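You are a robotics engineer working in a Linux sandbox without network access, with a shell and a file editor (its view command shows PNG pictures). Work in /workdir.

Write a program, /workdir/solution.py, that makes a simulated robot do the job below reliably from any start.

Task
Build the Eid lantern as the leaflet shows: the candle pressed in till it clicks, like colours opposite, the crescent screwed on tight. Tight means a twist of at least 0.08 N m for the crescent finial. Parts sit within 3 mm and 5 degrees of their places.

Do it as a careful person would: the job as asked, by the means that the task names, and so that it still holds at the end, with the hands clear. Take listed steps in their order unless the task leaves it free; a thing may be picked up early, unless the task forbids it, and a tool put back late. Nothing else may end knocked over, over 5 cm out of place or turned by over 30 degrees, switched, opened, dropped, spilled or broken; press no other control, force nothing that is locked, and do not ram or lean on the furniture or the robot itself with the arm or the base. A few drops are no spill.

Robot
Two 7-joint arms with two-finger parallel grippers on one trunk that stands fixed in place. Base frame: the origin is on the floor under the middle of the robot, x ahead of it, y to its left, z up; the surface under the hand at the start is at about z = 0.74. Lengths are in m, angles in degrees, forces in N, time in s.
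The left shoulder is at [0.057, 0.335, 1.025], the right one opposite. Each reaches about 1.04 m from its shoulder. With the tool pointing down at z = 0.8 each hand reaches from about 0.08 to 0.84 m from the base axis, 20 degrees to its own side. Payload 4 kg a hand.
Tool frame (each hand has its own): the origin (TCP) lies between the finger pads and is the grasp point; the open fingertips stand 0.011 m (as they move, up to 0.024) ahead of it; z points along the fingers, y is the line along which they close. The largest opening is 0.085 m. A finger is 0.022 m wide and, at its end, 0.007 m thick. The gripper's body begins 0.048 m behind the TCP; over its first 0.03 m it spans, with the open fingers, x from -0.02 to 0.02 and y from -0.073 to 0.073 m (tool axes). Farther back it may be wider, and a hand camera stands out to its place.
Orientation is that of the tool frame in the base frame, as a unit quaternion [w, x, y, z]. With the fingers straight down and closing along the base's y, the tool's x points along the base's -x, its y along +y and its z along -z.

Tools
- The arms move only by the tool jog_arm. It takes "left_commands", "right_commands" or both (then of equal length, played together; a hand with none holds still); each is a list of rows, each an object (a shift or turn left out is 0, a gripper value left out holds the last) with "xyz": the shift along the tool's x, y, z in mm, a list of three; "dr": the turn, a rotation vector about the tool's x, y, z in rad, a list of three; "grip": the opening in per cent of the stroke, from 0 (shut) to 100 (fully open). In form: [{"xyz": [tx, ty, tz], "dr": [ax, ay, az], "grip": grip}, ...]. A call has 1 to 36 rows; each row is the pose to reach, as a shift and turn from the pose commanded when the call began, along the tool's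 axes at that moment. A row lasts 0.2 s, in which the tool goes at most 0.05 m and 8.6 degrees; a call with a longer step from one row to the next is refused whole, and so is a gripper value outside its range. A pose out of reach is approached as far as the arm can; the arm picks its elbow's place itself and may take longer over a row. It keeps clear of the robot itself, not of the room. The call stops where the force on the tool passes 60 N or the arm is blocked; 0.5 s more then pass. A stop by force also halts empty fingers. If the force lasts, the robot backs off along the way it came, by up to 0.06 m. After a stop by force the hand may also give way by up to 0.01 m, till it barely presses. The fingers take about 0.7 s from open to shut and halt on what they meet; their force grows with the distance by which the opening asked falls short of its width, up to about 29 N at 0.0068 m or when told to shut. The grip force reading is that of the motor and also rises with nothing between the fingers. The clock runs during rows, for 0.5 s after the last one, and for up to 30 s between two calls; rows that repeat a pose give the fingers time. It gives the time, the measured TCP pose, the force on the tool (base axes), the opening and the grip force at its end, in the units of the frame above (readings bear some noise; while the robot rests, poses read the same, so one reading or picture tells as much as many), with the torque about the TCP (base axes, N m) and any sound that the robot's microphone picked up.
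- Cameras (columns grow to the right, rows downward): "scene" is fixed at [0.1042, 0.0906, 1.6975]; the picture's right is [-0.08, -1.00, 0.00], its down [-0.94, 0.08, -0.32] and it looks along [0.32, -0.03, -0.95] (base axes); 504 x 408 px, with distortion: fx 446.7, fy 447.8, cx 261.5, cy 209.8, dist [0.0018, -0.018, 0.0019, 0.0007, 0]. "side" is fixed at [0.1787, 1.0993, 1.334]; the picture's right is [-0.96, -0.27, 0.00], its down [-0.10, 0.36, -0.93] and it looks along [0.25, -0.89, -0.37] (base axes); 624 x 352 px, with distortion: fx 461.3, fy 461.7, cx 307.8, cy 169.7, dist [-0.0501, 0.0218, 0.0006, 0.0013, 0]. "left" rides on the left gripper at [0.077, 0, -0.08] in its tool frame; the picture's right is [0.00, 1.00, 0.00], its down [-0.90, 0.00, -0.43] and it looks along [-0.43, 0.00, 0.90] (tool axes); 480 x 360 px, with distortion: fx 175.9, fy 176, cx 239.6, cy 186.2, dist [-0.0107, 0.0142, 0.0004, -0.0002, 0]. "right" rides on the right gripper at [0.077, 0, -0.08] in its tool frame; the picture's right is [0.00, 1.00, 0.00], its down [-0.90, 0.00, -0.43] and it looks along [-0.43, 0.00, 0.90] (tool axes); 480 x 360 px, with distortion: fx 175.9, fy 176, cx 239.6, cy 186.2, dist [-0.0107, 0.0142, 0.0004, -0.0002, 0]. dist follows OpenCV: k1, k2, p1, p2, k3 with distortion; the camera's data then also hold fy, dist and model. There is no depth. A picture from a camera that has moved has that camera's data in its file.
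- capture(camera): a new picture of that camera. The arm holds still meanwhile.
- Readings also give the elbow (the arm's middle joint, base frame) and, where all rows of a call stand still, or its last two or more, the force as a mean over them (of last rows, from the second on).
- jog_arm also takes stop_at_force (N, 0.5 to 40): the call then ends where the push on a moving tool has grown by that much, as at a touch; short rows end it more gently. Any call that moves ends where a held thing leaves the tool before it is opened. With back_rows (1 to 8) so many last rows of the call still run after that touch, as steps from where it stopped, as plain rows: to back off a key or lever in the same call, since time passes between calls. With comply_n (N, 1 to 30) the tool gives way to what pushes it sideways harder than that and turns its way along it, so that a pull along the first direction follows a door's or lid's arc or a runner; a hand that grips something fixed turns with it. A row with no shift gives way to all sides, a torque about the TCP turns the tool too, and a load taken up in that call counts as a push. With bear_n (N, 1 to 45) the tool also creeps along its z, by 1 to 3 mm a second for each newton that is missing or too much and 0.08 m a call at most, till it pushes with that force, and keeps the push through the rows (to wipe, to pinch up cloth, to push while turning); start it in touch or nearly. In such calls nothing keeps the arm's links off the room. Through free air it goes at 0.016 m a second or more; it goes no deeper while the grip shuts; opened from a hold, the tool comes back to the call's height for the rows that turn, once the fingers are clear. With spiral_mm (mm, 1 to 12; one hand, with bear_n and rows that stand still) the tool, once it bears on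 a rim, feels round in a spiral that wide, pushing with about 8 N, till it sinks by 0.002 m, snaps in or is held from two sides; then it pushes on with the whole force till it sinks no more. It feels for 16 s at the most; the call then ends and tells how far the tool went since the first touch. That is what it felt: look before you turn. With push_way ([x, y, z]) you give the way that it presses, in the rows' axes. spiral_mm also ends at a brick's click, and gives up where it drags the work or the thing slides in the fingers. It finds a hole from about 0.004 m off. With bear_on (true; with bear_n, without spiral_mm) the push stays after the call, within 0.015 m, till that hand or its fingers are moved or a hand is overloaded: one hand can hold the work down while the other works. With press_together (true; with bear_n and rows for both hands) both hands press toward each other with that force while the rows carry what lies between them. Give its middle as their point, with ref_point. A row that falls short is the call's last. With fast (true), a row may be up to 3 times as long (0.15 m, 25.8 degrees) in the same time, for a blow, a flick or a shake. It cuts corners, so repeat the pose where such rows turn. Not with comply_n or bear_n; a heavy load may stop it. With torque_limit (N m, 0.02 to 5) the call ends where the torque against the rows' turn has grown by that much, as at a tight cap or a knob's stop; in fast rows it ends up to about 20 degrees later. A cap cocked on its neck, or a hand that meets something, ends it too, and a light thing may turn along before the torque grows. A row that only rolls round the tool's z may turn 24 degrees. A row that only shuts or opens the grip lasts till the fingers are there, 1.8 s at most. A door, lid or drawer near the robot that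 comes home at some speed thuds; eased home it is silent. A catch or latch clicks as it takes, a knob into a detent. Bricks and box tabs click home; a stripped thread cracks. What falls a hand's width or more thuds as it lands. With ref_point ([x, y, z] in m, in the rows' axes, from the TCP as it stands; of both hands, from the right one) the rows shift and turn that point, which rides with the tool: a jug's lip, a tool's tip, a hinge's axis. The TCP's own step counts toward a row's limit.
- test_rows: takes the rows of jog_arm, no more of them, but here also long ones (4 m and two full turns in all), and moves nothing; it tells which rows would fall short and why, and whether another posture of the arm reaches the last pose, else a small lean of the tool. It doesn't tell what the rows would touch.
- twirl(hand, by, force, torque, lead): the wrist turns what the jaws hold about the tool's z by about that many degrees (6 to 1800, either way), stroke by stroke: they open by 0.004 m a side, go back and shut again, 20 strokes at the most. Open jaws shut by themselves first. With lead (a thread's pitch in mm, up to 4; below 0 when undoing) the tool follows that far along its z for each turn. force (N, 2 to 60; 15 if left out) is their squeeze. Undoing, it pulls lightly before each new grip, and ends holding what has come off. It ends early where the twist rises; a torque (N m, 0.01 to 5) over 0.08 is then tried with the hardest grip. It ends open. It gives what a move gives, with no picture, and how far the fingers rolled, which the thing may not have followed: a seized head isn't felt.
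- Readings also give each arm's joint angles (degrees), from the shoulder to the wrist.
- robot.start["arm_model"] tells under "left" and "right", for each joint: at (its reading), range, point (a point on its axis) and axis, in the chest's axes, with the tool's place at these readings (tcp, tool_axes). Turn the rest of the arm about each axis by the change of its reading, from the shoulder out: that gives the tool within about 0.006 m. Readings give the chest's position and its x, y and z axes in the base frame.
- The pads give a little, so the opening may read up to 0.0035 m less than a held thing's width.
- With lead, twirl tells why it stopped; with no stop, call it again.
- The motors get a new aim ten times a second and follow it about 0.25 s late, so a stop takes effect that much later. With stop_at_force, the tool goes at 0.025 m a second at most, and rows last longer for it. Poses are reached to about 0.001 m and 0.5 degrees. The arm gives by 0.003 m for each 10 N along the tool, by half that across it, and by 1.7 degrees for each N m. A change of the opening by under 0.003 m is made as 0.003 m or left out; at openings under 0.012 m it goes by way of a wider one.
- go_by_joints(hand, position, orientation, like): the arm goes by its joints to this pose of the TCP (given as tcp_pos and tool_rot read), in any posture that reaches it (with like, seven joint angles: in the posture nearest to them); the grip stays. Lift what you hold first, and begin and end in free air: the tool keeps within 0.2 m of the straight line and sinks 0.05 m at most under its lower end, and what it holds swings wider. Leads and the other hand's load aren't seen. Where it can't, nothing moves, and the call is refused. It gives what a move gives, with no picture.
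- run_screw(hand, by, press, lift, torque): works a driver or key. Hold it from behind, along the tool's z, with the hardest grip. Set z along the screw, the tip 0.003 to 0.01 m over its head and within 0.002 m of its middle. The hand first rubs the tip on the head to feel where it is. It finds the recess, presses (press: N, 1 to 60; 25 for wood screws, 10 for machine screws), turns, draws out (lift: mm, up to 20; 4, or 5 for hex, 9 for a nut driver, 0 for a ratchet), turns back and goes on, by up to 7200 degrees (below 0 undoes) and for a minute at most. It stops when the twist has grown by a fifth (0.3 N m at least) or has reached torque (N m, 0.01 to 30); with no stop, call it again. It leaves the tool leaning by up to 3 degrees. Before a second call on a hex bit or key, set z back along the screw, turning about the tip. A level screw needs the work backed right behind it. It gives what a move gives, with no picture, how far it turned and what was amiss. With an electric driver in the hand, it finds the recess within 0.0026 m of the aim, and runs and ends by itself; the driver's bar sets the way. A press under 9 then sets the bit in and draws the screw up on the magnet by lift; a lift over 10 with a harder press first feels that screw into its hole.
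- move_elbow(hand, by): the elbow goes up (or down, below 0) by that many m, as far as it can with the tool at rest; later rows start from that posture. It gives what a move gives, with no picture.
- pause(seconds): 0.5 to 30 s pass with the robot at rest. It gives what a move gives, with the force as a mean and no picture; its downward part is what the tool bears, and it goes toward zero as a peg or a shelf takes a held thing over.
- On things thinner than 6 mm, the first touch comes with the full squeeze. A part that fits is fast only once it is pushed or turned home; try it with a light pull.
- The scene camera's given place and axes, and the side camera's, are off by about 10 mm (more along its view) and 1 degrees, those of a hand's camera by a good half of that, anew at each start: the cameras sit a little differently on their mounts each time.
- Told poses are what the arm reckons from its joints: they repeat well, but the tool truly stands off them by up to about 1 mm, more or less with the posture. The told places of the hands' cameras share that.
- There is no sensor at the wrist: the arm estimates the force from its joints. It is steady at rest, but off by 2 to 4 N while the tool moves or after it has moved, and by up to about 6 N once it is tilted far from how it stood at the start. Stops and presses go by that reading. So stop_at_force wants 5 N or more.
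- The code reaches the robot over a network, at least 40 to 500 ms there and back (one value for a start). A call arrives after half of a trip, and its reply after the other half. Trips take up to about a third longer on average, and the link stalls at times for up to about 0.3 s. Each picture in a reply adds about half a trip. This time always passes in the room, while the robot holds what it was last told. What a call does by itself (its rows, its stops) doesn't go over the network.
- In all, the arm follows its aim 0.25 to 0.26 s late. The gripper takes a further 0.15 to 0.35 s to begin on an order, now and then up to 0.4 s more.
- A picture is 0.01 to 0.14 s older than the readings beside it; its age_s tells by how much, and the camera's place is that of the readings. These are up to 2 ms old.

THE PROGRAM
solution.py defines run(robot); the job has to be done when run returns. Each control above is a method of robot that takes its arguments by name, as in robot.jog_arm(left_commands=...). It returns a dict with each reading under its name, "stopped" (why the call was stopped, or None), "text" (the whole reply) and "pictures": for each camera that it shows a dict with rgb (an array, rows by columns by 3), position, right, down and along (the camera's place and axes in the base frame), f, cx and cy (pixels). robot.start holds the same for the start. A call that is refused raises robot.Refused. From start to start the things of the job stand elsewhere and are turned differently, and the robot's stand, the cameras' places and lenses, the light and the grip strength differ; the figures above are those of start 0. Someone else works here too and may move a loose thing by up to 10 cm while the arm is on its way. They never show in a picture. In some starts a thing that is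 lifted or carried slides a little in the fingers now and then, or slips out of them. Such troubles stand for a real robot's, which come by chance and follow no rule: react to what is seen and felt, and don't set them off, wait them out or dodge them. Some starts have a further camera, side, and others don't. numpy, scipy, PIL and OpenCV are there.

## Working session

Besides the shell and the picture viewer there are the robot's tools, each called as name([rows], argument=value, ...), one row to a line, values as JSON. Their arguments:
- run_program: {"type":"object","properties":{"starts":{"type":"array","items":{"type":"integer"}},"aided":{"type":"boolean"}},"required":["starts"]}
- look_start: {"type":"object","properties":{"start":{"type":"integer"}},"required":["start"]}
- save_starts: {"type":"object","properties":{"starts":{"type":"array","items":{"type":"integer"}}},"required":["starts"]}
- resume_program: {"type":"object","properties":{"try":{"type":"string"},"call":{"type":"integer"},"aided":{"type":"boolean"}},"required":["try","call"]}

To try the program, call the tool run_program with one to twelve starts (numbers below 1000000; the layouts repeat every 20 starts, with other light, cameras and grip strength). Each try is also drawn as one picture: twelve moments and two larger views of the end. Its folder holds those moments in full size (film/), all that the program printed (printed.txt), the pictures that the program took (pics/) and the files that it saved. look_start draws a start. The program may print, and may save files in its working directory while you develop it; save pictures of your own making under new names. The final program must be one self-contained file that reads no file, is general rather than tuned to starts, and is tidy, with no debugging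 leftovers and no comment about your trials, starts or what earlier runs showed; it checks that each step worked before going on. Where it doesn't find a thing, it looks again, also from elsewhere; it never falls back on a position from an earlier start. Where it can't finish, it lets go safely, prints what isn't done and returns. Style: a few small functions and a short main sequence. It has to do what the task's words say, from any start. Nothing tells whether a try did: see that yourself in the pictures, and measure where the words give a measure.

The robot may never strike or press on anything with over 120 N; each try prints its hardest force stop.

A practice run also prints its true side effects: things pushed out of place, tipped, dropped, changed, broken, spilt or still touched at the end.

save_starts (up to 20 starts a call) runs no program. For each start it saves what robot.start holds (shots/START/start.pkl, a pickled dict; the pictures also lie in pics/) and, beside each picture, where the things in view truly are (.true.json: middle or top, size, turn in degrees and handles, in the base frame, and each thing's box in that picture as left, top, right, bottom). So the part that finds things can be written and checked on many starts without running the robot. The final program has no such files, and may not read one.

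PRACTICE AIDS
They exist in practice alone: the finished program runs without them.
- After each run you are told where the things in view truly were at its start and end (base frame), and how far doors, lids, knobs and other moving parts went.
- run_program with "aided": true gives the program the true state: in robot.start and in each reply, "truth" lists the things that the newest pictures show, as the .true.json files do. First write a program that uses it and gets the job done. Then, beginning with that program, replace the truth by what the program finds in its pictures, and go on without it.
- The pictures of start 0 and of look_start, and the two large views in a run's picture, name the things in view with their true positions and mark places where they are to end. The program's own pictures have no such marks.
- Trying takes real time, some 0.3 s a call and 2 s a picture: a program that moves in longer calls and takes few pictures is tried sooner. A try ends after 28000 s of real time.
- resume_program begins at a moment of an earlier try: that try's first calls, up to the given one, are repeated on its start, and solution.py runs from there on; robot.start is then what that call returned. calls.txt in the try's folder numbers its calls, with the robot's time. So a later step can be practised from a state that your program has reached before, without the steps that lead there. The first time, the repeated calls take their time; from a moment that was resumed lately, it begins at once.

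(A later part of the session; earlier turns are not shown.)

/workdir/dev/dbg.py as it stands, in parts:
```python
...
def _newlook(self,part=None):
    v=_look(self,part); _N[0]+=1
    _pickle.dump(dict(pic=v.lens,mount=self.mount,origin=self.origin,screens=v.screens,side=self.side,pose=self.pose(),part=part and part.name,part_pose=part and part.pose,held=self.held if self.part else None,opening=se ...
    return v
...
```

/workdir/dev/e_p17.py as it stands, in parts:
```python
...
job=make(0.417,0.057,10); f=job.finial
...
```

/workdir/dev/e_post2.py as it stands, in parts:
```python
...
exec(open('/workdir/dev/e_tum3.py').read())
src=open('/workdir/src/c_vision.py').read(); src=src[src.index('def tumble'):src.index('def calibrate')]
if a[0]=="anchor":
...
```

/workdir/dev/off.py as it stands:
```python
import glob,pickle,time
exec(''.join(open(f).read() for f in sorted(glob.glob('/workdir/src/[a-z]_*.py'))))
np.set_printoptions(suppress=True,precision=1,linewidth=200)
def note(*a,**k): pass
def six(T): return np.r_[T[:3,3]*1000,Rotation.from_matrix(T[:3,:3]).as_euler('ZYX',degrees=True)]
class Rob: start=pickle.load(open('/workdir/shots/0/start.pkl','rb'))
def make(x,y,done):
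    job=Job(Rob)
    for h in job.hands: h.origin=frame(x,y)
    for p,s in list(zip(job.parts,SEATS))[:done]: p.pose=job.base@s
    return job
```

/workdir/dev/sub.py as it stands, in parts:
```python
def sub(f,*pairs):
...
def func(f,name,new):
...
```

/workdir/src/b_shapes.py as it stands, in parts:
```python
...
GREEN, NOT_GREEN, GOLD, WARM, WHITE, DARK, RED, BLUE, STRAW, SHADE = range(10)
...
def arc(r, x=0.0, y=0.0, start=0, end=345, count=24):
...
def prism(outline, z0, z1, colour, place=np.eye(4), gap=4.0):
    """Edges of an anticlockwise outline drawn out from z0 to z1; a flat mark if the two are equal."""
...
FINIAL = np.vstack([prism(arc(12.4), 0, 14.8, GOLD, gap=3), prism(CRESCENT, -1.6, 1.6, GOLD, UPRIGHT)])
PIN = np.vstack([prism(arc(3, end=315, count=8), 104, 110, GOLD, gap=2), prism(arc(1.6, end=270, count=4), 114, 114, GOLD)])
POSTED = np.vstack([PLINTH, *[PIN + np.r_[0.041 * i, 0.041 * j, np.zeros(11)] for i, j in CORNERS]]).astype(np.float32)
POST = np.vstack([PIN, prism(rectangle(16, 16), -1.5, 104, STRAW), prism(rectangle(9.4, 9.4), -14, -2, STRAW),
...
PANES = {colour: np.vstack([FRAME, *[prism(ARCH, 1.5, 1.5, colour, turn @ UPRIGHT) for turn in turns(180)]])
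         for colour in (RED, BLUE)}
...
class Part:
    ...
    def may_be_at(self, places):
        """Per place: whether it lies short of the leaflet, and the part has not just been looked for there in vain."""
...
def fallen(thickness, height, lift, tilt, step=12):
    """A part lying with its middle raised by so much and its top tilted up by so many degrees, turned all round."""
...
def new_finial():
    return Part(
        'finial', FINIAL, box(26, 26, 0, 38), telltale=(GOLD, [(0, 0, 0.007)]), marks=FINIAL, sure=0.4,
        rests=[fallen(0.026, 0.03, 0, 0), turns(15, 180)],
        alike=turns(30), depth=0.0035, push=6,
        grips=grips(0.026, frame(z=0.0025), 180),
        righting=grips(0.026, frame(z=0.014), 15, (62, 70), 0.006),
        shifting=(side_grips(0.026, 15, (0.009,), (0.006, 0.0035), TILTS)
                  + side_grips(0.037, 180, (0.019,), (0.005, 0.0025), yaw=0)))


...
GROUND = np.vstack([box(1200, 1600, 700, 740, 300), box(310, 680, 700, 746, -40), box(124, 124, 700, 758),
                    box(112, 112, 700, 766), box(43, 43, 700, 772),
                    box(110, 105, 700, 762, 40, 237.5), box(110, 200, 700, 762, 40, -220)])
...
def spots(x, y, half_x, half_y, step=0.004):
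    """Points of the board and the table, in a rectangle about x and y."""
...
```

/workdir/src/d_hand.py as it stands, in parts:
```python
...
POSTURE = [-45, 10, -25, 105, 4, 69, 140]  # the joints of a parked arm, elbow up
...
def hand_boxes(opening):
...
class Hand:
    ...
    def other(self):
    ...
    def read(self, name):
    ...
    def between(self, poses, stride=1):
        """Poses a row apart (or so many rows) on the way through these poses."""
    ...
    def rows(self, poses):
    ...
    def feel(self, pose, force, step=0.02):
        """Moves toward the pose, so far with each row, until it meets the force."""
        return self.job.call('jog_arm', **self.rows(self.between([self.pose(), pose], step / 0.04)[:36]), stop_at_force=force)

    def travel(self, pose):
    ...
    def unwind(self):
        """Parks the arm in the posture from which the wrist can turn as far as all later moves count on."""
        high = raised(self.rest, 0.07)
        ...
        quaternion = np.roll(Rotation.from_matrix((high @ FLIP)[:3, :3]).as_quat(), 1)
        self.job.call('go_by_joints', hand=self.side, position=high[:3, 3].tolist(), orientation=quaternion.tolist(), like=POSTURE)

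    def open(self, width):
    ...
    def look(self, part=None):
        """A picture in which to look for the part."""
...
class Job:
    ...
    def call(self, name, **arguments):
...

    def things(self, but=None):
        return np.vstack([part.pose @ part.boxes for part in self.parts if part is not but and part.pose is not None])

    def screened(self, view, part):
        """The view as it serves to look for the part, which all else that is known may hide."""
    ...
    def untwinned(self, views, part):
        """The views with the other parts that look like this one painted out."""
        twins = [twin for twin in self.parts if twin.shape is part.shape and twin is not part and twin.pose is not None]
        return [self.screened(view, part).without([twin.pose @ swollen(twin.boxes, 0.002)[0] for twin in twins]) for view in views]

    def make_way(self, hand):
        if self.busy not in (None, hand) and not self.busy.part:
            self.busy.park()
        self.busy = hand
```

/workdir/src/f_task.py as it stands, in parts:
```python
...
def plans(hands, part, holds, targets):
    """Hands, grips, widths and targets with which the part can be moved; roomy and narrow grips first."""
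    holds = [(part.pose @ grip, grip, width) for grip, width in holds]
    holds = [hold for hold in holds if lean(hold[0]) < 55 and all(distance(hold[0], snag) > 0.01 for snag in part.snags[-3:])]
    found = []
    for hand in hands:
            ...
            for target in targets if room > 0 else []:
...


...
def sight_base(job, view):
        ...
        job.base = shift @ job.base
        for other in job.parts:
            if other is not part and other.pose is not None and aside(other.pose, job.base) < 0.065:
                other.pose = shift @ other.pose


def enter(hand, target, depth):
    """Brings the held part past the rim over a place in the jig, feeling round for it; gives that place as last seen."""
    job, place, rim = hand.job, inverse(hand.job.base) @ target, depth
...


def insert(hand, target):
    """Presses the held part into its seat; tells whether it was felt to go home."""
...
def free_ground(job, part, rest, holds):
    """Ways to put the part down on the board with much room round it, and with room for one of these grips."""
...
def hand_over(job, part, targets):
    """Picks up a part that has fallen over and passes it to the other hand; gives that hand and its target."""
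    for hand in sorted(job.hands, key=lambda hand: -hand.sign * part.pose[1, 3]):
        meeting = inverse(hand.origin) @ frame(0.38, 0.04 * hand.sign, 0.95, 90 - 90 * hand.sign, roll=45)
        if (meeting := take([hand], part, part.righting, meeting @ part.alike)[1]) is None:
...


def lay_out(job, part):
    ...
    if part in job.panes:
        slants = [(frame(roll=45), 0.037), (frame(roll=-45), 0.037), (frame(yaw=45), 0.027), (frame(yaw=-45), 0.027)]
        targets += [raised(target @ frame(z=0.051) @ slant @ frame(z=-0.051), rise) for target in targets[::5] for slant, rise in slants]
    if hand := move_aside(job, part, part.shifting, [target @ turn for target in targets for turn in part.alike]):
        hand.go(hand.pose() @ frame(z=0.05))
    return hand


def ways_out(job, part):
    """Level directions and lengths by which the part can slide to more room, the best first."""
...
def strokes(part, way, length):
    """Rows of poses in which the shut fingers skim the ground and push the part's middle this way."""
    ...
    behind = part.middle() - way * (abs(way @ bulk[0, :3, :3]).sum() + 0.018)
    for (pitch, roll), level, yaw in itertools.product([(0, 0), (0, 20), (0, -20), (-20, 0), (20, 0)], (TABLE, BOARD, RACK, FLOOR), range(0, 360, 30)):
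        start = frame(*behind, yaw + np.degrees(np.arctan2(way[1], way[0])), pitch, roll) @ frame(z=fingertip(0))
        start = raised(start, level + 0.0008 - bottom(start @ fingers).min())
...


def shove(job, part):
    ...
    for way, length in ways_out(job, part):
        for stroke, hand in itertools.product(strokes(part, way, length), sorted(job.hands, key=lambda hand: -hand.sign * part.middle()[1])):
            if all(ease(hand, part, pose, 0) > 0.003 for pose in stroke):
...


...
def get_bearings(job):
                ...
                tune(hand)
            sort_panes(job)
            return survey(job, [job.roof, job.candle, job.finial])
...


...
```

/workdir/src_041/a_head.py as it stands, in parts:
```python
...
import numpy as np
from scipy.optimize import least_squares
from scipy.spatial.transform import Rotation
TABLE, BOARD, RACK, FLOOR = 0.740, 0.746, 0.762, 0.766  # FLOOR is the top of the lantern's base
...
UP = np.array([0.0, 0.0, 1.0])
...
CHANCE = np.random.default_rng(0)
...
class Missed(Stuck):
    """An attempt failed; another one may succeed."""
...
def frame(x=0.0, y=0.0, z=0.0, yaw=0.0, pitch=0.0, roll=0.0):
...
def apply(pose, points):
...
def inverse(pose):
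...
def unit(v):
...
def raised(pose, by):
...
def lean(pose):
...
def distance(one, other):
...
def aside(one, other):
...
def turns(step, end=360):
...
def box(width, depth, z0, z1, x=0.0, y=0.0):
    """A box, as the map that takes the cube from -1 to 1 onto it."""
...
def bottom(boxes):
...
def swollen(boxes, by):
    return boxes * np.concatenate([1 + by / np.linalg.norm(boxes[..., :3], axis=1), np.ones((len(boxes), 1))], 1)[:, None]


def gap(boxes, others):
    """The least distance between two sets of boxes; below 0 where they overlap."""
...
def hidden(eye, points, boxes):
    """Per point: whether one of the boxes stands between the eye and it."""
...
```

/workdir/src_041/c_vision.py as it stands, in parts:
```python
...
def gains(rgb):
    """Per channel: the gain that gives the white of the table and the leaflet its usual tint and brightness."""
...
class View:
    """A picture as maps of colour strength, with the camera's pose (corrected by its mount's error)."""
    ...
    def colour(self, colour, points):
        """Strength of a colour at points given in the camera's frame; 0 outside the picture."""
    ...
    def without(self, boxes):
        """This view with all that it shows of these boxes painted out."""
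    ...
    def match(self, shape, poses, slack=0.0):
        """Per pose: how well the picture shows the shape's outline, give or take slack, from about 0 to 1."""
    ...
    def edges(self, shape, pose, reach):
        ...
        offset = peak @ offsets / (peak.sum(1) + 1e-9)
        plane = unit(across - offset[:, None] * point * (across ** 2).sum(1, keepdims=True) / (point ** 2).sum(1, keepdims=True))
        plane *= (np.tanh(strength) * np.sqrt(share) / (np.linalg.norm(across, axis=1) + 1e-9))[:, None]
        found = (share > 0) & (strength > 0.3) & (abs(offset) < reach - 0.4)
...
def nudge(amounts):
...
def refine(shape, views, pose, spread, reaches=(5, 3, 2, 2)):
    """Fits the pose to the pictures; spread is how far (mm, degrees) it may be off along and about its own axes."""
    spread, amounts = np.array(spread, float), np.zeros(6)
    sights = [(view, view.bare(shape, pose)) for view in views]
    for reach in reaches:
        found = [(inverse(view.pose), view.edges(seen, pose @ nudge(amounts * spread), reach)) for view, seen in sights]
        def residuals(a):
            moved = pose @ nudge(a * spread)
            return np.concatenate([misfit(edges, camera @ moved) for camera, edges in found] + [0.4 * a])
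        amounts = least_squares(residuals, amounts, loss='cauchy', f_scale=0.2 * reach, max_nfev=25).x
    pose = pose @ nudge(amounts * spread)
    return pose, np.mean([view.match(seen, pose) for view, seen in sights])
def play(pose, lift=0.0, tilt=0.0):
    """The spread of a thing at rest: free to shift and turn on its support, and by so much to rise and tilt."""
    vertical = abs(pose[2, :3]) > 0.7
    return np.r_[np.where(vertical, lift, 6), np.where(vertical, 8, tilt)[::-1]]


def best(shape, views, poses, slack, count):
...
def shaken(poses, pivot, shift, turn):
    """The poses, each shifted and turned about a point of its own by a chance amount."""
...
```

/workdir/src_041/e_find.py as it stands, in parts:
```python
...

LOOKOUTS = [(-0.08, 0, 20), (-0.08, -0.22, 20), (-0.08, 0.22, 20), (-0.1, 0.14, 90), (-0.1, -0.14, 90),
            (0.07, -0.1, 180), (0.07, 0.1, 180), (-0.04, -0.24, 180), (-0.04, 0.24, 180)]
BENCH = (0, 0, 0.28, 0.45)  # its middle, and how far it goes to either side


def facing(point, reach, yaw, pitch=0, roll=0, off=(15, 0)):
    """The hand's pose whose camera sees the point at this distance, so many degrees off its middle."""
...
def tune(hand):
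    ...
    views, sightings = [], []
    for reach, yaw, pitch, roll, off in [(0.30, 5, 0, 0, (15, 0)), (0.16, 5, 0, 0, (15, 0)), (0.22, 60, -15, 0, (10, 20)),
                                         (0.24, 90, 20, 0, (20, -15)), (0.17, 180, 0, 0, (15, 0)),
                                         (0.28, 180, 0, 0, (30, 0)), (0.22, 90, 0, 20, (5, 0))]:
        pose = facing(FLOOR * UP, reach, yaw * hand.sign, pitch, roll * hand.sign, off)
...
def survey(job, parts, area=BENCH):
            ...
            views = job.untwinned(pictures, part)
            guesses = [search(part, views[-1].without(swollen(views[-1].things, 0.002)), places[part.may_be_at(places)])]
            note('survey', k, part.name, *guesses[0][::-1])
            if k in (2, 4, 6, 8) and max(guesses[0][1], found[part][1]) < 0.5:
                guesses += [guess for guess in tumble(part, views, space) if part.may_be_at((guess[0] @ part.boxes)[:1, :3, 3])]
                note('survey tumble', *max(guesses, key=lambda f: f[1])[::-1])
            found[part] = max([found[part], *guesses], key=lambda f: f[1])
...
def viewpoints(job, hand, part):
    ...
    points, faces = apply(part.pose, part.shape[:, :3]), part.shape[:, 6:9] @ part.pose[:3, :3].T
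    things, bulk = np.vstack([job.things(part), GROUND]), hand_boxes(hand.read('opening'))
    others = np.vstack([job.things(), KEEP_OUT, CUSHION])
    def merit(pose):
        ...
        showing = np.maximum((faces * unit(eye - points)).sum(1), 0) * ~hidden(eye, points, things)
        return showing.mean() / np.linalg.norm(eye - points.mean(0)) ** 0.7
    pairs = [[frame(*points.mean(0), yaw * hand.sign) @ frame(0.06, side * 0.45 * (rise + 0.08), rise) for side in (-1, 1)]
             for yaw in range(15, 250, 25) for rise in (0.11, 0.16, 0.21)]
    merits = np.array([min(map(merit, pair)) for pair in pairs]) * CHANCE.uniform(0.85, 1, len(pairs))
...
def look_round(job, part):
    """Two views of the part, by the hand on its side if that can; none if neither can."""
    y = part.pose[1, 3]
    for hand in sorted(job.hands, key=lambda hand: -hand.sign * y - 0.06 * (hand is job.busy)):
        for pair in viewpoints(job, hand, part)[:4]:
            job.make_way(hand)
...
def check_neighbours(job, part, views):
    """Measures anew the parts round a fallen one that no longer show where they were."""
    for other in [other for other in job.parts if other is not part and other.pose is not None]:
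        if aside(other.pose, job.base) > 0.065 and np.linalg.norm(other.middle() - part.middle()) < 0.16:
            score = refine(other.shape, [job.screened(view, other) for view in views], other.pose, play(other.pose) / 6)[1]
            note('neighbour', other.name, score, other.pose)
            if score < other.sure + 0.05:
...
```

```bash
cd /workdir && python3 - <<'E'
import sys; sys.path.insert(0,'dev')
from sub import *
sub('a_head.py',('''    return boxes * np.concatenate([1 + by / np.linalg.norm(boxes[..., :3], axis=1), np.ones((len(boxes), 1))], 1)[:, None]
''','''    growth = 1 + by / np.linalg.norm(boxes[..., :3], axis=1)
    return boxes * np.c_[growth, np.ones(len(boxes))][:, None]
'''))
sub('b_shapes.py',("gap=2), prism(arc(1.6, end=270, count=4), 114, 114, GOLD)])","gap=2),\n                 prism(arc(1.6, end=270, count=4), 114, 114, GOLD)])"))
sub('c_vision.py',
('''        plane = unit(across - offset[:, None] * point * (across ** 2).sum(1, keepdims=True) / (point ** 2).sum(1, keepdims=True))
''','''        plane = unit(across - point * (offset * (across ** 2).sum(1) / (point ** 2).sum(1))[:, None])
'''))
func('c_vision.py','search','''
def jiggled(poses):
    """The poses, each in all small shifts and turns on its support."""
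    steps = (-0.0014, 0, 0.0014)
    moves = np.array([frame(x, y, 0, yaw) for x, y, yaw in itertools.product(steps, steps, (-5, 0, 5))])
    poses, moves = np.repeat(poses, len(moves), 0), np.tile(moves, (len(poses), 1, 1))
    poses[:, :3, :3] = moves[:, :3, :3] @ poses[:, :3, :3]
    poses[:, :3, 3] += moves[:, :3, 3]
    return poses


def search(part, view, places):
    """The part's likeliest pose and its match, over all the ways it can rest in these places."""
    colour, (point, *_) = part.telltale
    found = [(None, 0.0)]
    for rests in part.rests:
        points = (rests @ np.r_[point, 1])[:, None, :3]
        bare = places[~hidden(view.pose[:3, 3], places + points[0] * UP, view.screens)]
        if len(bare):
            ways, hits = np.nonzero(view.colour(colour, apply(inverse(view.pose), bare + points)) > 0.6)
            poses = rests[ways]
            poses[:, :3, 3] += bare[hits]
            poses = best(part.shape, [view], best(part.shape[::5], [view], poses, 0.0025, 1500), 0.0025, 40)
            found += [refine(part.shape, [view], pose, play(pose), (3, 2, 2))
                      for pose in best(part.shape, [view], jiggled(poses), 0, 1)]
    return max(found, key=lambda f: f[1])
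''')
func('c_vision.py','tumble','''
def in_sight(views, points):
    return ~np.all([hidden(view.pose[:3, 3], points, view.screens) for view in views], 0)


def glints(colour, views, space):
    """Points within a box at which two of the views show the colour, and no known thing accounts for it."""
    cloud = apply(space, CHANCE.uniform(-1, 1, (200, 3000, 3)))
    strengths = [view.without(view.things).colour(colour, apply(inverse(view.pose), cloud)) for view in views]
    strengths = np.sort(np.clip(np.nan_to_num(strengths), 0, 2.5), 0)
    showing = strengths[-2] > max(0.55, 0.6 * strengths[-2].max())
    cloud = cloud[showing][np.argsort(-strengths.sum(0)[showing] * CHANCE.uniform(0.8, 1, showing.sum()))[:10000]]
    return cloud[in_sight(views, cloud)][:2000]


def tumble(part, views, space):
    """The part's likeliest poses within a box, with their matches, however it may have come to lie."""
    (colour, points), middle = part.telltale, part.boxes[0, :3, 3]
    if not len(cloud := glints(colour, views, space)):
        return []
    poses = shaken(np.tile(np.eye(4), (30000, 1, 1)), middle, 0, 10)
    poses[:, :3, 3] = CHANCE.choice(cloud, len(poses))
    poses[:, :3, 3] -= np.einsum('nij,nj->ni', poses[:, :3, :3], CHANCE.choice(points, len(poses)))
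    size = np.linalg.norm(part.shape[:, :3] - middle, axis=1).max()
    flip = frame(*middle, roll=180) @ frame(*-middle)
    for slack in (0.006, 0.005, 0.004, 0.003, 0.002, 0.001):
        bulk = poses @ part.boxes[0]
        poses = poses[(bottom(bulk) > TABLE - 0.01 - slack) & in_sight(views, bulk[:, :3, 3])]
        poses = best(part.shape[::5 if slack > 0.0035 else 2], views, poses, slack, 300)
        poses = np.vstack([poses, poses @ flip, shaken(np.repeat(poses, 12, 0), middle, slack / 2, 1.5 * slack / size)])
    found, slides = [], np.array([frame(z=z) for z in np.arange(-0.04, 0.041, 0.002)])
    for pose, turn in itertools.product(best(part.shape, views, poses, 0, 1), (np.eye(4), flip)):
        pair = sorted(views, key=lambda view: -view.match(part.shape, pose))[:2]
        pose = refine(part.shape, pair, pose @ turn, (3, 3, 3, 5, 5, 5))[0]
        found.append(refine(part.shape, pair, best(part.shape, pair, pose @ slides, 0, 1)[0], (3, 3, 3, 5, 5, 5)))
    return found
''')
sub('d_hand.py',
('''        return self.job.call('jog_arm', **self.rows(self.between([self.pose(), pose], step / 0.04)[:36]), stop_at_force=force)
''','''        way = self.between([self.pose(), pose], step / 0.04)[:36]
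        return self.job.call('jog_arm', **self.rows(way), stop_at_force=force)
'''),
('''position=high[:3, 3].tolist(), orientation=quaternion.tolist(), like=POSTURE)''','''position=high[:3, 3].tolist(),
                      orientation=quaternion.tolist(), like=POSTURE)'''),
('''        twins = [twin for twin in self.parts if twin.shape is part.shape and twin is not part and twin.pose is not None]
        return [self.screened(view, part).without([twin.pose @ swollen(twin.boxes, 0.002)[0] for twin in twins]) for view in views]
''','''        twins = [twin.pose @ swollen(twin.boxes, 0.002)[0] for twin in self.others(part) if twin.shape is part.shape]
        return [self.screened(view, part).without(twins) for view in views]

    def nearest_first(self, part, bias=0.0):
        """The hands by their nearness to the part, with a bias toward the one that is out."""
        return sorted(self.hands, key=lambda hand: -hand.sign * part.middle()[1] - bias * (hand is self.busy))
'''),
('''    def things(self, but=None):
        return np.vstack([part.pose @ part.boxes for part in self.parts if part is not but and part.pose is not None])
''','''    def others(self, but):
        """The parts whose places are known, but for one."""
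        return [part for part in self.parts if part is not but and part.pose is not None]

    def things(self, but=None):
        return np.vstack([part.pose @ part.boxes for part in self.others(but)])
'''),
('''    def make_way(self, hand):
''','''    def make_way(self, hand):
        """Lets this hand be the one that is out; the other parks, unless it is holding a part out."""
'''))
sub('e_find.py',
('''BENCH = (0, 0, 0.28, 0.45)  # its middle, and how far it goes to either side
''','''BENCH = (0, 0, 0.28, 0.45)  # its middle, and how far it goes to either side
ORBIT = [(0.30, 5, 0, 0, (15, 0)), (0.16, 5, 0, 0, (15, 0)), (0.22, 60, -15, 0, (10, 20)), (0.24, 90, 20, 0, (20, -15)),
         (0.17, 180, 0, 0, (15, 0)), (0.28, 180, 0, 0, (30, 0)), (0.22, 90, 0, 20, (5, 0))]  # ways of facing the base
'''),
('''LOOKOUTS = [(-0.08, 0, 20), (-0.08, -0.22, 20), (-0.08, 0.22, 20), (-0.1, 0.14, 90), (-0.1, -0.14, 90),
            (0.07, -0.1, 180), (0.07, 0.1, 180), (-0.04, -0.24, 180), (-0.04, 0.24, 180)]
''','''LOOKOUTS = [(-0.08, 0, 20), (-0.08, -0.22, 20), (-0.08, 0.22, 20), (-0.1, 0.14, 90), (-0.1, -0.14, 90),
            (0.07, -0.1, 180), (0.07, 0.1, 180), (-0.04, -0.24, 180), (-0.04, 0.24, 180)]  # x, y and yaw of a hand
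'''),
('''in [(0.30, 5, 0, 0, (15, 0)), (0.16, 5, 0, 0, (15, 0)), (0.22, 60, -15, 0, (10, 20)),
                                         (0.24, 90, 20, 0, (20, -15)), (0.17, 180, 0, 0, (15, 0)),
                                         (0.28, 180, 0, 0, (30, 0)), (0.22, 90, 0, 20, (5, 0))]:''','in ORBIT:'))
func('e_find.py','sort_panes','''
def redness(view, pane):
    """How many more points of the pane's window show red than blue."""
    points = apply(pane.pose, np.mgrid[-0.016:0.017:0.004, 0:1, 0.04:0.081:0.004].reshape(3, -1).T)
    bare, points = ~hidden(view.pose[:3, 3], points, view.screens), apply(inverse(view.pose), points)
    return np.sum(bare & (view.colour(RED, points) > 1)) - np.sum(bare & (view.colour(BLUE, points) > 1))


def sort_panes(job):
    """Tells the panes in the rack by their colour, and puts the red ones before the blue ones."""
    hand = job.hands[1]
    for x, yaw in [(-0.07, -15), (0.03, -165), (-0.12, -30)]:
        hand.travel(frame(x, -0.2, 0.96, yaw))
        view = hand.look()
        votes = np.array([redness(view, pane) for pane in job.panes])
        note('colours', votes)
        if np.sum(votes > 8) == np.sum(votes < -8) == 2:
            for pane, red in zip(job.panes, votes > 0):
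                pane.name, pane.shape = ('red pane', PANES[RED]) if red else ('blue pane', PANES[BLUE])
            job.parts[5:9] = sorted(job.panes, key=lambda pane: pane.name != 'red pane')
            return
    raise Missed('two red and two blue panes are not to be seen in the rack')
''')
sub('e_find.py',
('''            guesses = [search(part, views[-1].without(swollen(views[-1].things, 0.002)), places[part.may_be_at(places)])]
''','''            latest = views[-1].without(swollen(views[-1].things, 0.002))
            guesses = [search(part, latest, places[part.may_be_at(places)])]
'''),
('''                guesses += [guess for guess in tumble(part, views, space) if part.may_be_at((guess[0] @ part.boxes)[:1, :3, 3])]
''','''                guesses += [(pose, score) for pose, score in tumble(part, views, space)
                            if part.may_be_at((pose @ part.boxes)[:1, :3, 3])]
'''),
('''    pairs = [[frame(*points.mean(0), yaw * hand.sign) @ frame(0.06, side * 0.45 * (rise + 0.08), rise) for side in (-1, 1)]
''','''    pairs = [[frame(*points.mean(0), yaw * hand.sign) @ frame(0.06, side * (rise + 0.08), rise) for side in (-0.45, 0.45)]
'''.replace("pairs = [[frame(*points.mean(0), yaw","pairs = [[frame(*middle, yaw")),
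('''    things, bulk = np.vstack([job.things(part), GROUND]), hand_boxes(hand.read('opening'))
''','''    middle, things, bulk = points.mean(0), np.vstack([job.things(part), GROUND]), hand_boxes(hand.read('opening'))
'''),("np.linalg.norm(eye - points.mean(0))","np.linalg.norm(eye - middle)"),
('''    y = part.pose[1, 3]
    for hand in sorted(job.hands, key=lambda hand: -hand.sign * y - 0.06 * (hand is job.busy)):
''','''    for hand in job.nearest_first(part, 0.06):
'''))
func('e_find.py','inspect','''
def loose_poses(job, part, views):
    """Poses and matches of a loose part near where it was last seen: at rest on the ground, or propped up a little."""
    near, spin = spots(*part.middle()[:2], 0.03, 0.03), np.array([0, 0, 0, 10, 0, 0]) * (part is job.finial)
    guesses = [search(replace(part, rests=[rests]), view, near)[0] for rests in part.rests[:2] for view in views]
    found = [refine(part.shape, views, pose, play(pose) + spin) for pose in guesses if pose is not None]
    found = [(pose, score - 0.1 * (gap(pose @ part.boxes, GROUND) < -0.003)) for pose, score in found]
    pose = max([*found, refine(part.shape, views, part.pose, play(part.pose))], key=lambda f: f[1])[0]
    tilted, score = refine(part.shape, views, pose, play(pose, 4, 6))
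    note('tilted', score, tilted)
    return [*found, (tilted, score - 0.06)]


def measure(job, part, views):
    """The pose near where the part was last seen that fits the views best, and its match; odd poses count less."""
    upright, middle = lean(part.pose) < 20, part.middle()
    if upright and abs(middle[:2]).max() < 0.05:
        spread = (1, 1, 3, 8 if part is job.finial else 1, 0, 0)
        found = [refine(part.shape, views, raised(part.pose, by), spread) for by in (0, 0.006)]
    elif upright and part in job.posts + job.panes:
        found = [refine(part.shape, views, part.pose, (0.7, 0.7, 0, 0.1, 0, 0))]
    else:
        found = loose_poses(job, part, views)
    if part.mishandled or max(score for _, score in found) < part.sure + 0.1:
        nearby = frame(*middle) @ box(180, 180, -80, 80)[0]
        found += [(pose, score - 0.06) for pose, score in tumble(part, job.untwinned(views, part), nearby)]
        note('tumble', np.array([100 * f[1] for f in found]), found[-1][0])
    return max(found, key=lambda f: f[1])


def inspect(job, part):
    """Updates the part's pose from close by; gives the views if they show it where it was last seen."""
    views, before, score = look_round(job, part), part.middle(), 0
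    if views:
        views, part.glimpses = [*views, *part.glimpses], ()
        part.pose, score = measure(job, part, views)
    note('inspect', part.name, score, part.pose, truth=part)
    moved = np.linalg.norm(part.middle() - before) > 0.02
    if score < part.sure:
        part.pose = part.pose if moved and score > 0.1 and not part.blanks else None
        part.blanks += (before,)
    elif not moved:
        part.blanks, part.whereabouts = (), part.middle()[:2]
        return views
    return []
''')
sub('e_find.py',('''    for other in [other for other in job.parts if other is not part and other.pose is not None]:
''','''    for other in job.others(part):
'''),
('''            score = refine(other.shape, [job.screened(view, other) for view in views], other.pose, play(other.pose) / 6)[1]
''','''            sights = [job.screened(view, other) for view in views]
            score = refine(other.shape, sights, other.pose, play(other.pose) / 6)[1]
'''))
sub('f_task.py',
('''    holds = [(part.pose @ grip, grip, width) for grip, width in holds]
    holds = [hold for hold in holds if lean(hold[0]) < 55 and all(distance(hold[0], snag) > 0.01 for snag in part.snags[-3:])]
''','''    holds = [(pose, grip, width) for grip, width in holds if lean(pose := part.pose @ grip) < 55
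             and all(distance(pose, snag) > 0.01 for snag in part.snags[-3:])]
'''),
('''"""Brings the held part past the rim over a place in the jig, feeling round for it; gives that place as last seen."""''','''"""Brings the held part past the rim over a place in the jig, feeling round for it; gives that place as now seen."""'''),
('''        for other in job.parts:
            if other is not part and other.pose is not None and aside(other.pose, job.base) < 0.065:
''','''        for other in job.others(part):
            if aside(other.pose, job.base) < 0.065:
'''),
('''    for hand in sorted(job.hands, key=lambda hand: -hand.sign * part.pose[1, 3]):
''','''    for hand in job.nearest_first(part):
'''),
('''        slants = [(frame(roll=45), 0.037), (frame(roll=-45), 0.037), (frame(yaw=45), 0.027), (frame(yaw=-45), 0.027)]
        targets += [raised(target @ frame(z=0.051) @ slant @ frame(z=-0.051), rise) for target in targets[::5] for slant, rise in slants]
''','''        slants = [(frame(roll=45), 0.037), (frame(roll=-45), 0.037), (frame(yaw=45), 0.027), (frame(yaw=-45), 0.027)]
        targets += [raised(target @ frame(z=0.051) @ slant @ frame(z=-0.051), rise)
                    for target in targets[::5] for slant, rise in slants]
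'''),
('''    for (pitch, roll), level, yaw in itertools.product([(0, 0), (0, 20), (0, -20), (-20, 0), (20, 0)], (TABLE, BOARD, RACK, FLOOR), range(0, 360, 30)):
''','''    leans = [(0, 0), (0, 20), (0, -20), (-20, 0), (20, 0)]
    for (pitch, roll), level, yaw in itertools.product(leans, (TABLE, BOARD, RACK, FLOOR), range(0, 360, 30)):
'''),
('''itertools.product(strokes(part, way, length), sorted(job.hands, key=lambda hand: -hand.sign * part.middle()[1])):''','''itertools.product(strokes(part, way, length), job.nearest_first(part)):'''))
E
python3 dev/mk.py final; awk 'length>120{print FNR": "$0}' solution.py; cat > dev/lint.py <<'E'
import ast,builtins,sys,symtable
src=open('/workdir/solution.py').read(); t=ast.parse(src)
ns={}; exec(compile(src,'s','exec'),ns)
used={n.id for n in ast.walk(t) if isinstance(n,ast.Name) and isinstance(n.ctx,ast.Load)}|{n.attr for n in ast.walk(t) if isinstance(n,ast.Attribute) and isinstance(n.ctx,ast.Load)}
print('unused globals',[k for k in ns if k not in used and not k.startswith('__')])
def walk(tab):
    for s in tab.get_symbols():
        if s.is_global() and s.is_referenced() and s.get_name() not in ns and not hasattr(builtins,s.get_name()): print('undefined',tab.get_name(),s.get_name())
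    for c in tab.get_children(): walk(c)
walk(symtable.symtable(src,'s','exec'))
for f in ast.walk(t):
    if isinstance(f,ast.FunctionDef):
        st={n.id for n in ast.walk(f) if isinstance(n,ast.Name) and isinstance(n.ctx,ast.Store)}|{a.arg for a in f.args.args}
        ld={n.id for n in ast.walk(f) if isinstance(n,ast.Name) and isinstance(n.ctx,ast.Load)}
        if st-ld-{'_','self'}: print('unused local',f.name,st-ld)
        if f.name not in used and f.name not in('run','__init__'): print('unused def',f.name)
        if f.end_lineno-f.lineno>22: print('long',f.name,f.end_lineno-f.lineno)
E
python3 dev/lint.py; python3 dev/e_p17.py | head -12
```

```text
1292 lines
unused globals ['run']
undefined top i
undefined top j
undefined top turn
undefined top colour
undefined top yaw
undefined top y
undefined top x
[-208.2 -172.6  753.5   10.7  -28.    91. ]
 right 46 0 0.3
35 1.4
 shift 418 5.9Traceback (most recent call last):
  File "/workdir/dev/e_p17.py", line 9, in <module>
    for a in p[:3]: print('   %.1f'%(a[0]*1000),a[1].side,a[3],six(P@a[2]),six(a[4]@a[2]),six(a[4]))
                                     ~~~~^~~~~
TypeError: unsupported operand type(s) for *: 'Hand' and 'int'
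```

```bash
cd /workdir && cat > dev/e_reg.py <<'E'
exec(open('/workdir/dev/off.py').read())
import sys; sys.argv=['x']
def load(f): return pickle.load(open(f,'rb'))
def vload(run,n):
    d=load(f'/workdir/runs/{run}/v{n:03d}.pkl'); return View(d['pic'],d['mount'],d['origin'],d['screens'],gains(cv2.imread(f"/workdir/runs/{run}/pics/000_{d['side']}.png")[:,:,::-1]))
job=make(0.417,0.057,0); R='041_start57'
print([redness(vload(R,16),p) for p in job.panes])
for p in (job.roof,job.candle,job.finial):
    P,s=search(p,vload(R,17),spots(*BENCH)); print(p.name,six(P),s)
job=make(0.417,0.057,10); f=job.finial; f.pose=frame(-.2065,-.1739,.753,11,0,90); f.mishandled=True
for R,ns in (('041_start57',(69,70)),('041_start57',(72,73,71)),('039_start57',(75,76)),('039_start57',(78,79,77))):
    t=time.time(); P,s=measure(job,f,[vload(R,n) for n in ns]); print(six(P),round(s,2),round(time.time()-t,1))
    f2=copy(f); f2.pose=P; job.parts[-1]=job.finial=f2
    T=free_ground(job,f2,f2.rests[0][0],f2.righting); p=plans(job.hands,f2,f2.shifting,[a@b for a in T[::6] for b in f2.alike])
    for a in p[:1]: print('   ',a[0].side,a[2],six(P@a[1]))
    print('   ',len(ways_out(job,f2)),[h.side for h in job.nearest_first(f2)])
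    job.parts[-1]=job.finial=f
f.pose=frame(-.0276,-.1177,.759,-4.8,0,90)
for h in job.hands: h.origin=frame(.417,-.043)
T=free_ground(job,f,f.rests[0][0],f.righting); p=plans(job.hands,f,f.shifting,[a@b for a in T[::6] for b in f.alike])
for a in p[:3]: print('   ',a[0].side,a[2],six(f.pose@a[1]))
w=ways_out(job,f); print(len(w),w[0],len(list(strokes(f,*w[0]))))
E
python3 dev/e_reg.py; grep -n "colours\|survey 0" runs/041_start57/log.txt | head -4
```

```text
[np.int64(38), np.int64(-31), np.int64(-30), np.int64(40)]
roof [-92.6 230.5 746.   32.4   0.    0. ] 0.6778445
candle [-112.8   -6.   746.    -0.1    0.     0. ] 0.8661721
finial [-205.4 -175.1  753.     8.1    0.    90. ] 0.5461766
[-213.3 -173.2  749.4   18.7  -43.8   84.7] 0.47 4.8
    right 0.026 [-211.  -180.5  770.   -74.9   -3.8   -1. ]
    0 ['right', 'left']
[-215.3 -175.6  747.5   19.   -44.3   85.8] 0.62 14.7
    0 ['right', 'left']
[-208.2 -172.8  753.    12.4  -28.9   89.1] 0.51 10.0
    left 0.026 [-206.1 -181.2  773.1  101.9    0.8    1.1]
    0 ['right', 'left']
[-207.8 -173.   754.1    9.8  -27.8   93.2] 0.55 10.3
    left 0.026 [-205.1 -182.6  773.6  101.3   -2.9    2.2]
    0 ['right', 'left']
    left 0.026 [ -33.5 -126.2  778.3   85.2   -0.   -15. ]
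    left 0.026 [ -33.5 -126.2  778.3   85.2   -0.   -15. ]
    left 0.026 [ -33.5 -126.2  778.3   85.2   -0.   -15. ]
10 (array([-0.9, -0.3,  0. ]), np.float64(0.09999999999999999)) 120
18:  72 #16 colours [38.0 -31.0 -30.0 40.0] 
19:  75 #17 survey 0 roof 0.678 [-92.6 230.5 746.0 32.4 0.0 0.0] 
20:  75 #17 survey 0 candle 0.866 [-112.8 -6.0 746.0 -0.1 0.0 0.0] 
21:  75 #17 survey 0 finial 0.546 [-205.4 -175.1 753.0 8.1 0.0 90.0] 
```

```bash
cd /workdir && cp -r src src_042 && python3 - <<'E'
import sys; sys.path.insert(0,'dev')
from sub import *
sub('a_head.py',('from scipy.optimize','from scipy.linalg import block_diag\nfrom scipy.optimize'))
sub('c_vision.py',
('''    spread, amounts = np.array(spread, float), np.zeros(6)
''','''    spread, amounts = np.diag(spread) if np.ndim(spread) == 1 else spread, np.zeros(6)
'''),
('pose @ nudge(amounts * spread), reach))','pose @ nudge(spread @ amounts), reach))'),
('nudge(a * spread)','nudge(spread @ a)'),('pose = pose @ nudge(amounts * spread)','pose = pose @ nudge(spread @ amounts)'),
('''    vertical = abs(pose[2, :3]) > 0.7
    return np.r_[np.where(vertical, lift, 6), np.where(vertical, 8, tilt)[::-1]]
''','''    level = pose[:3, :3].T
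    return block_diag(level * (6, 6, lift), level[::-1] * (tilt, tilt, 8))
'''))
sub('e_find.py',("np.array([0, 0, 0, 10, 0, 0]) * (part","np.diag([0, 0, 0, 10, 0, 0]) * (part"))
sub('b_shapes.py',("rests=[fallen(0.026, 0.03, 0, 0), turns(15, 180)],","rests=[np.vstack([fallen(0.026, 0.03, 0, 0) @ spin for spin in turns(36, 180)]), turns(15, 180)],"))
E
grep -n "play(" src/*.py | cut -c1-170; python3 dev/e_reg.py
```

```text
src/c_vision.py:132:def play(pose, lift=0.0, tilt=0.0):
src/c_vision.py:165:            found += [refine(part.shape, [view], pose, play(pose), (3, 2, 2))
src/e_find.py:144:    found = [refine(part.shape, views, pose, play(pose) + spin) for pose in guesses if pose is not None]
src/e_find.py:146:    pose = max([*found, refine(part.shape, views, part.pose, play(part.pose))], key=lambda f: f[1])[0]
src/e_find.py:147:    tilted, score = refine(part.shape, views, pose, play(pose, 4, 6))
src/e_find.py:201:            score = refine(other.shape, sights, other.pose, play(other.pose) / 6)[1]
src/f_task.py:41:    seen, score = refine(part.shape, [view], before, play(before) / 8)
[np.int64(38), np.int64(-31), np.int64(-30), np.int64(40)]
roof [-92.6 230.5 746.   32.4   0.    0. ] 0.6778445
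candle [-112.8   -6.   746.    -0.1    0.     0. ] 0.8661721
finial [-206.2 -174.5  753.    17.2  -36.    90. ] 0.5441457
[-213.4 -173.2  749.4   18.8  -44.1   84.8] 0.46 8.2
    right 0.026 [-211.1 -180.6  770.   -74.8   -3.7   -0.8]
    0 ['right', 'left']
[-215.3 -175.6  747.5   19.   -44.3   85.8] 0.62 13.0
    0 ['right', 'left']
[-208.2 -172.6  753.    12.1  -28.5   89.7] 0.5 9.3
    left 0.026 [-205.9 -181.2  773.   101.9    0.3    1.5]
    0 ['right', 'left']
[-207.8 -173.   754.1    9.8  -27.8   93.2] 0.55 12.7
    left 0.026 [-205.1 -182.6  773.6  101.3   -2.9    2.2]
    0 ['right', 'left']
    left 0.026 [ -33.5 -126.2  778.3   85.2   -0.   -15. ]
    left 0.026 [ -33.5 -126.2  778.3   85.2   -0.   -15. ]
    left 0.026 [ -33.5 -126.2  778.3   85.2   -0.   -15. ]
10 (array([-0.9, -0.3,  0. ]), np.float64(0.09999999999999999)) 120
```

```bash
cd /workdir && cat > dev/e_reg2.py <<'E'
import sys,re
SRC=sys.argv[1]
exec(open('/workdir/dev/off.py').read().replace('/workdir/src/',f'/workdir/{SRC}/'))
def load(f): return pickle.load(open(f,'rb'))
def vload(run,n):
    d=load(f'{run}/v{n:03d}.pkl'); return d,View(d['pic'],d['mount'],d['origin'],d['screens'],gains(cv2.imread(f"{run}/pics/000_{d['side']}.png")[:,:,::-1]))
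for run in sorted(glob.glob('runs/039_*'))+['runs/041_start58','runs/041_start55']:
    L=open(run+'/log.txt').read().split('\n'); k=0
    for l in L:
        m=re.match(r' *\d+ #(\d+) inspect (finial|post|red pane|blue pane) (\S+) \[(.*?)\] +TRUE \[(.*?)\] y(\S+) t(\d+)',l)
        if not m or int(m[7])<30 or ('57' in run and k>1): continue
        k+=1; n=int(m[1]); (d,v1),(_,v2)=vload(run,n-1),vload(run,n)
        job=make(*d['origin'][:2,3],10 if m[2]=='finial' else 0); p={'finial':job.finial,'post':job.posts[0]}.get(m[2],job.panes[0]); p.pose=d['part_pose']
        if 'blue' in m[2]: p.shape=PANES[BLUE]
        if p.pose is None or np.linalg.norm(p.middle()*1000-np.array(m[5].split(),float))>30: continue
        t=time.time(); P,s=max(loose_poses(job,p,[v1,v2]),key=lambda f:f[1]); p.pose=P
        print(run[5:],n,m[2],'%.2f'%s,p.middle()*1000-np.array(m[5].split(),float),six(P)[3:],'t',m[7],'%.1fs'%(time.time()-t))
E
(python3 dev/e_reg2.py src_042 > /tmp/a.txt 2>&1 &  python3 dev/e_reg2.py src > /tmp/b.txt 2>&1; wait); paste -d'\n' /tmp/a.txt /tmp/b.txt
```

```text
039_start39 63 finial 0.64 [ 0.7 -0.4 -0.1] [-62.6   6.1  90.2] t 90 1.2s
039_start39 63 finial 0.64 [ 0.7 -0.4 -0. ] [117.3  -6.2 -90.2] t 90 1.5s
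039_start50 65 finial 0.69 [-0.4  0.8  0. ] [47.5  9.8 90. ] t 90 1.5s
039_start50 65 finial 0.69 [-0.4  0.8  0. ] [47.5  9.7 90. ] t 90 1.4s
039_start51 76 finial 0.51 [-0.2  0.7 -0. ] [-43.3   0.2  90. ] t 90 1.4s
039_start51 76 finial 0.51 [-0.2  0.7  0. ] [-43.2  -0.3  90. ] t 90 1.4s
039_start52 64 finial 0.61 [-0.4  1.1 -0.2] [-35.1  15.6  94.4] t 90 1.5s
039_start52 64 finial 0.62 [-0.5  1.2 -0.5] [-34.7  21.4  95. ] t 90 1.6s
039_start53 65 finial 0.64 [ 0.4 -0.4  0.1] [-64.7  14.3  89.6] t 90 1.9s
039_start53 65 finial 0.64 [ 0.5 -0.4  0.1] [-64.7  14.4  89.6] t 90 2.3s
039_start55 68 finial 0.64 [0.1 1.2 0. ] [ 3.7  3.4 90. ] t 90 1.5s
039_start55 68 finial 0.64 [0.1 1.2 0. ] [ 3.7  3.4 90. ] t 90 1.9s
039_start56 66 finial 0.69 [-0.2 -0.7 -0. ] [-138.    -4.8   90.1] t 90 1.3s
039_start56 66 finial 0.69 [-0.2 -0.7 -0. ] [-138.    -4.9   90.1] t 90 1.5s
039_start57 39 post 0.26 [ 4.  -3.8 -5.6] [ -1.5 -15.5  79.5] t 90 0.8s
039_start57 39 post 0.26 [ 3.9 -3.6 -5.4] [ -1.5 -15.4  79.7] t 90 0.9s
039_start57 76 finial 0.50 [ 0.7 -0.2  0.1] [ 12.1 -29.2  89.7] t 90 1.2s
039_start57 76 finial 0.50 [ 0.7 -0.2  0.1] [ 12.  -28.6  89.7] t 90 2.3s
039_start74 65 finial 0.63 [ 0.  -0.7  0. ] [157.9   4.5  90. ] t 90 1.2s
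039_start74 65 finial 0.63 [ 0.  -0.7 -0. ] [157.9   4.2  90. ] t 90 1.5s
039_start74 69 finial 0.66 [-0.7  0.3 -0. ] [150.2  -3.8  90. ] t 90 1.2s
039_start74 69 finial 0.66 [-0.6  0.2 -0.8] [-30.    4.9 -92.4] t 90 1.4s
041_start58 42 post 0.51 [ 2.8 -1.2 -1.6] [ 56.4 -10.9 100.9] t 101 1.1s
041_start58 42 post 0.51 [ 2.8 -1.2 -1.6] [ 56.4 -10.8 100.9] t 101 1.0s
041_start58 66 red pane 0.59 [-0.7  0.3 -0.1] [ -87.5    0.5 -105. ] t 104 2.9s
041_start58 66 red pane 0.59 [-0.7  0.3 -0.1] [ -87.5    0.5 -105. ] t 104 1.9s
041_start58 87 finial 0.67 [0.7 0.2 0. ] [-8.9  5.2 89.9] t 90 1.2s
041_start58 87 finial 0.68 [ 0.7  0.2 -0. ] [172.   -2.8 -90.1] t 90 1.4s
041_start58 90 finial 0.67 [-0.2  0.4 -0. ] [-4.8  0.1 90. ] t 90 1.2s
041_start58 90 finial 0.67 [-0.2  0.4 -0. ] [-4.8  0.1 90. ] t 90 2.1s
041_start58 94 finial 0.67 [ 1.4  0.4 -0.1] [-58.7  14.2  90.2] t 90 1.4s
041_start58 94 finial 0.67 [1.4 0.4 0.1] [-58.7  15.5  89.6] t 90 1.4s
041_start58 97 finial 0.67 [1.5 0.6 0.1] [-58.9   8.8  89.8] t 90 1.3s
041_start58 97 finial 0.67 [1.5 0.6 0.1] [-58.8   8.5  89.8] t 90 1.5s
041_start58 100 finial 0.68 [ 1.8  0.7 -0. ] [-59.1   7.7  90.1] t 90 1.2s
041_start58 100 finial 0.68 [ 1.8  0.7 -0. ] [-59.2   7.7  90.1] t 90 1.6s
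041_start55 70 finial 0.67 [-0.9  1.3 -0.1] [ 3.2 13.5 90.2] t 90 1.2s
041_start55 70 finial 0.60 [-0.8  1.1 -0.9] [ 2.3 12.5 85.9] t 90 1.7s
```

```bash
cd /workdir && diff -r src src_042; ls runs | tail -5
```

```text
diff -r src/a_head.py src_042/a_head.py
13d12
< from scipy.linalg import block_diag
diff -r src/b_shapes.py src_042/b_shapes.py
166c166
<         rests=[np.vstack([fallen(0.026, 0.03, 0, 0) @ spin for spin in turns(36, 180)]), turns(15, 180)],
---
>         rests=[fallen(0.026, 0.03, 0, 0), turns(15, 180)],
diff -r src/c_vision.py src_042/c_vision.py
120c120
<     spread, amounts = np.diag(spread) if np.ndim(spread) == 1 else spread, np.zeros(6)
---
>     spread, amounts = np.array(spread, float), np.zeros(6)
123c123
<         found = [(inverse(view.pose), view.edges(seen, pose @ nudge(spread @ amounts), reach)) for view, seen in sights]
---
>         found = [(inverse(view.pose), view.edges(seen, pose @ nudge(amounts * spread), reach)) for view, seen in sights]
125c125
<             moved = pose @ nudge(spread @ a)
---
>             moved = pose @ nudge(a * spread)
128c128
<     pose = pose @ nudge(spread @ amounts)
---
>     pose = pose @ nudge(amounts * spread)
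134,135c134,135
<     level = pose[:3, :3].T
<     return block_diag(level * (6, 6, lift), level[::-1] * (tilt, tilt, 8))
---
>     vertical = abs(pose[2, :3]) > 0.7
>     return np.r_[np.where(vertical, lift, 6), np.where(vertical, 8, tilt)[::-1]]
diff -r src/e_find.py src_042/e_find.py
142c142
<     near, spin = spots(*part.middle()[:2], 0.03, 0.03), np.diag([0, 0, 0, 10, 0, 0]) * (part is job.finial)
---
>     near, spin = spots(*part.middle()[:2], 0.03, 0.03), np.array([0, 0, 0, 10, 0, 0]) * (part is job.finial)
039_start74
040_start57
041_start55
041_start57
041_start58
```

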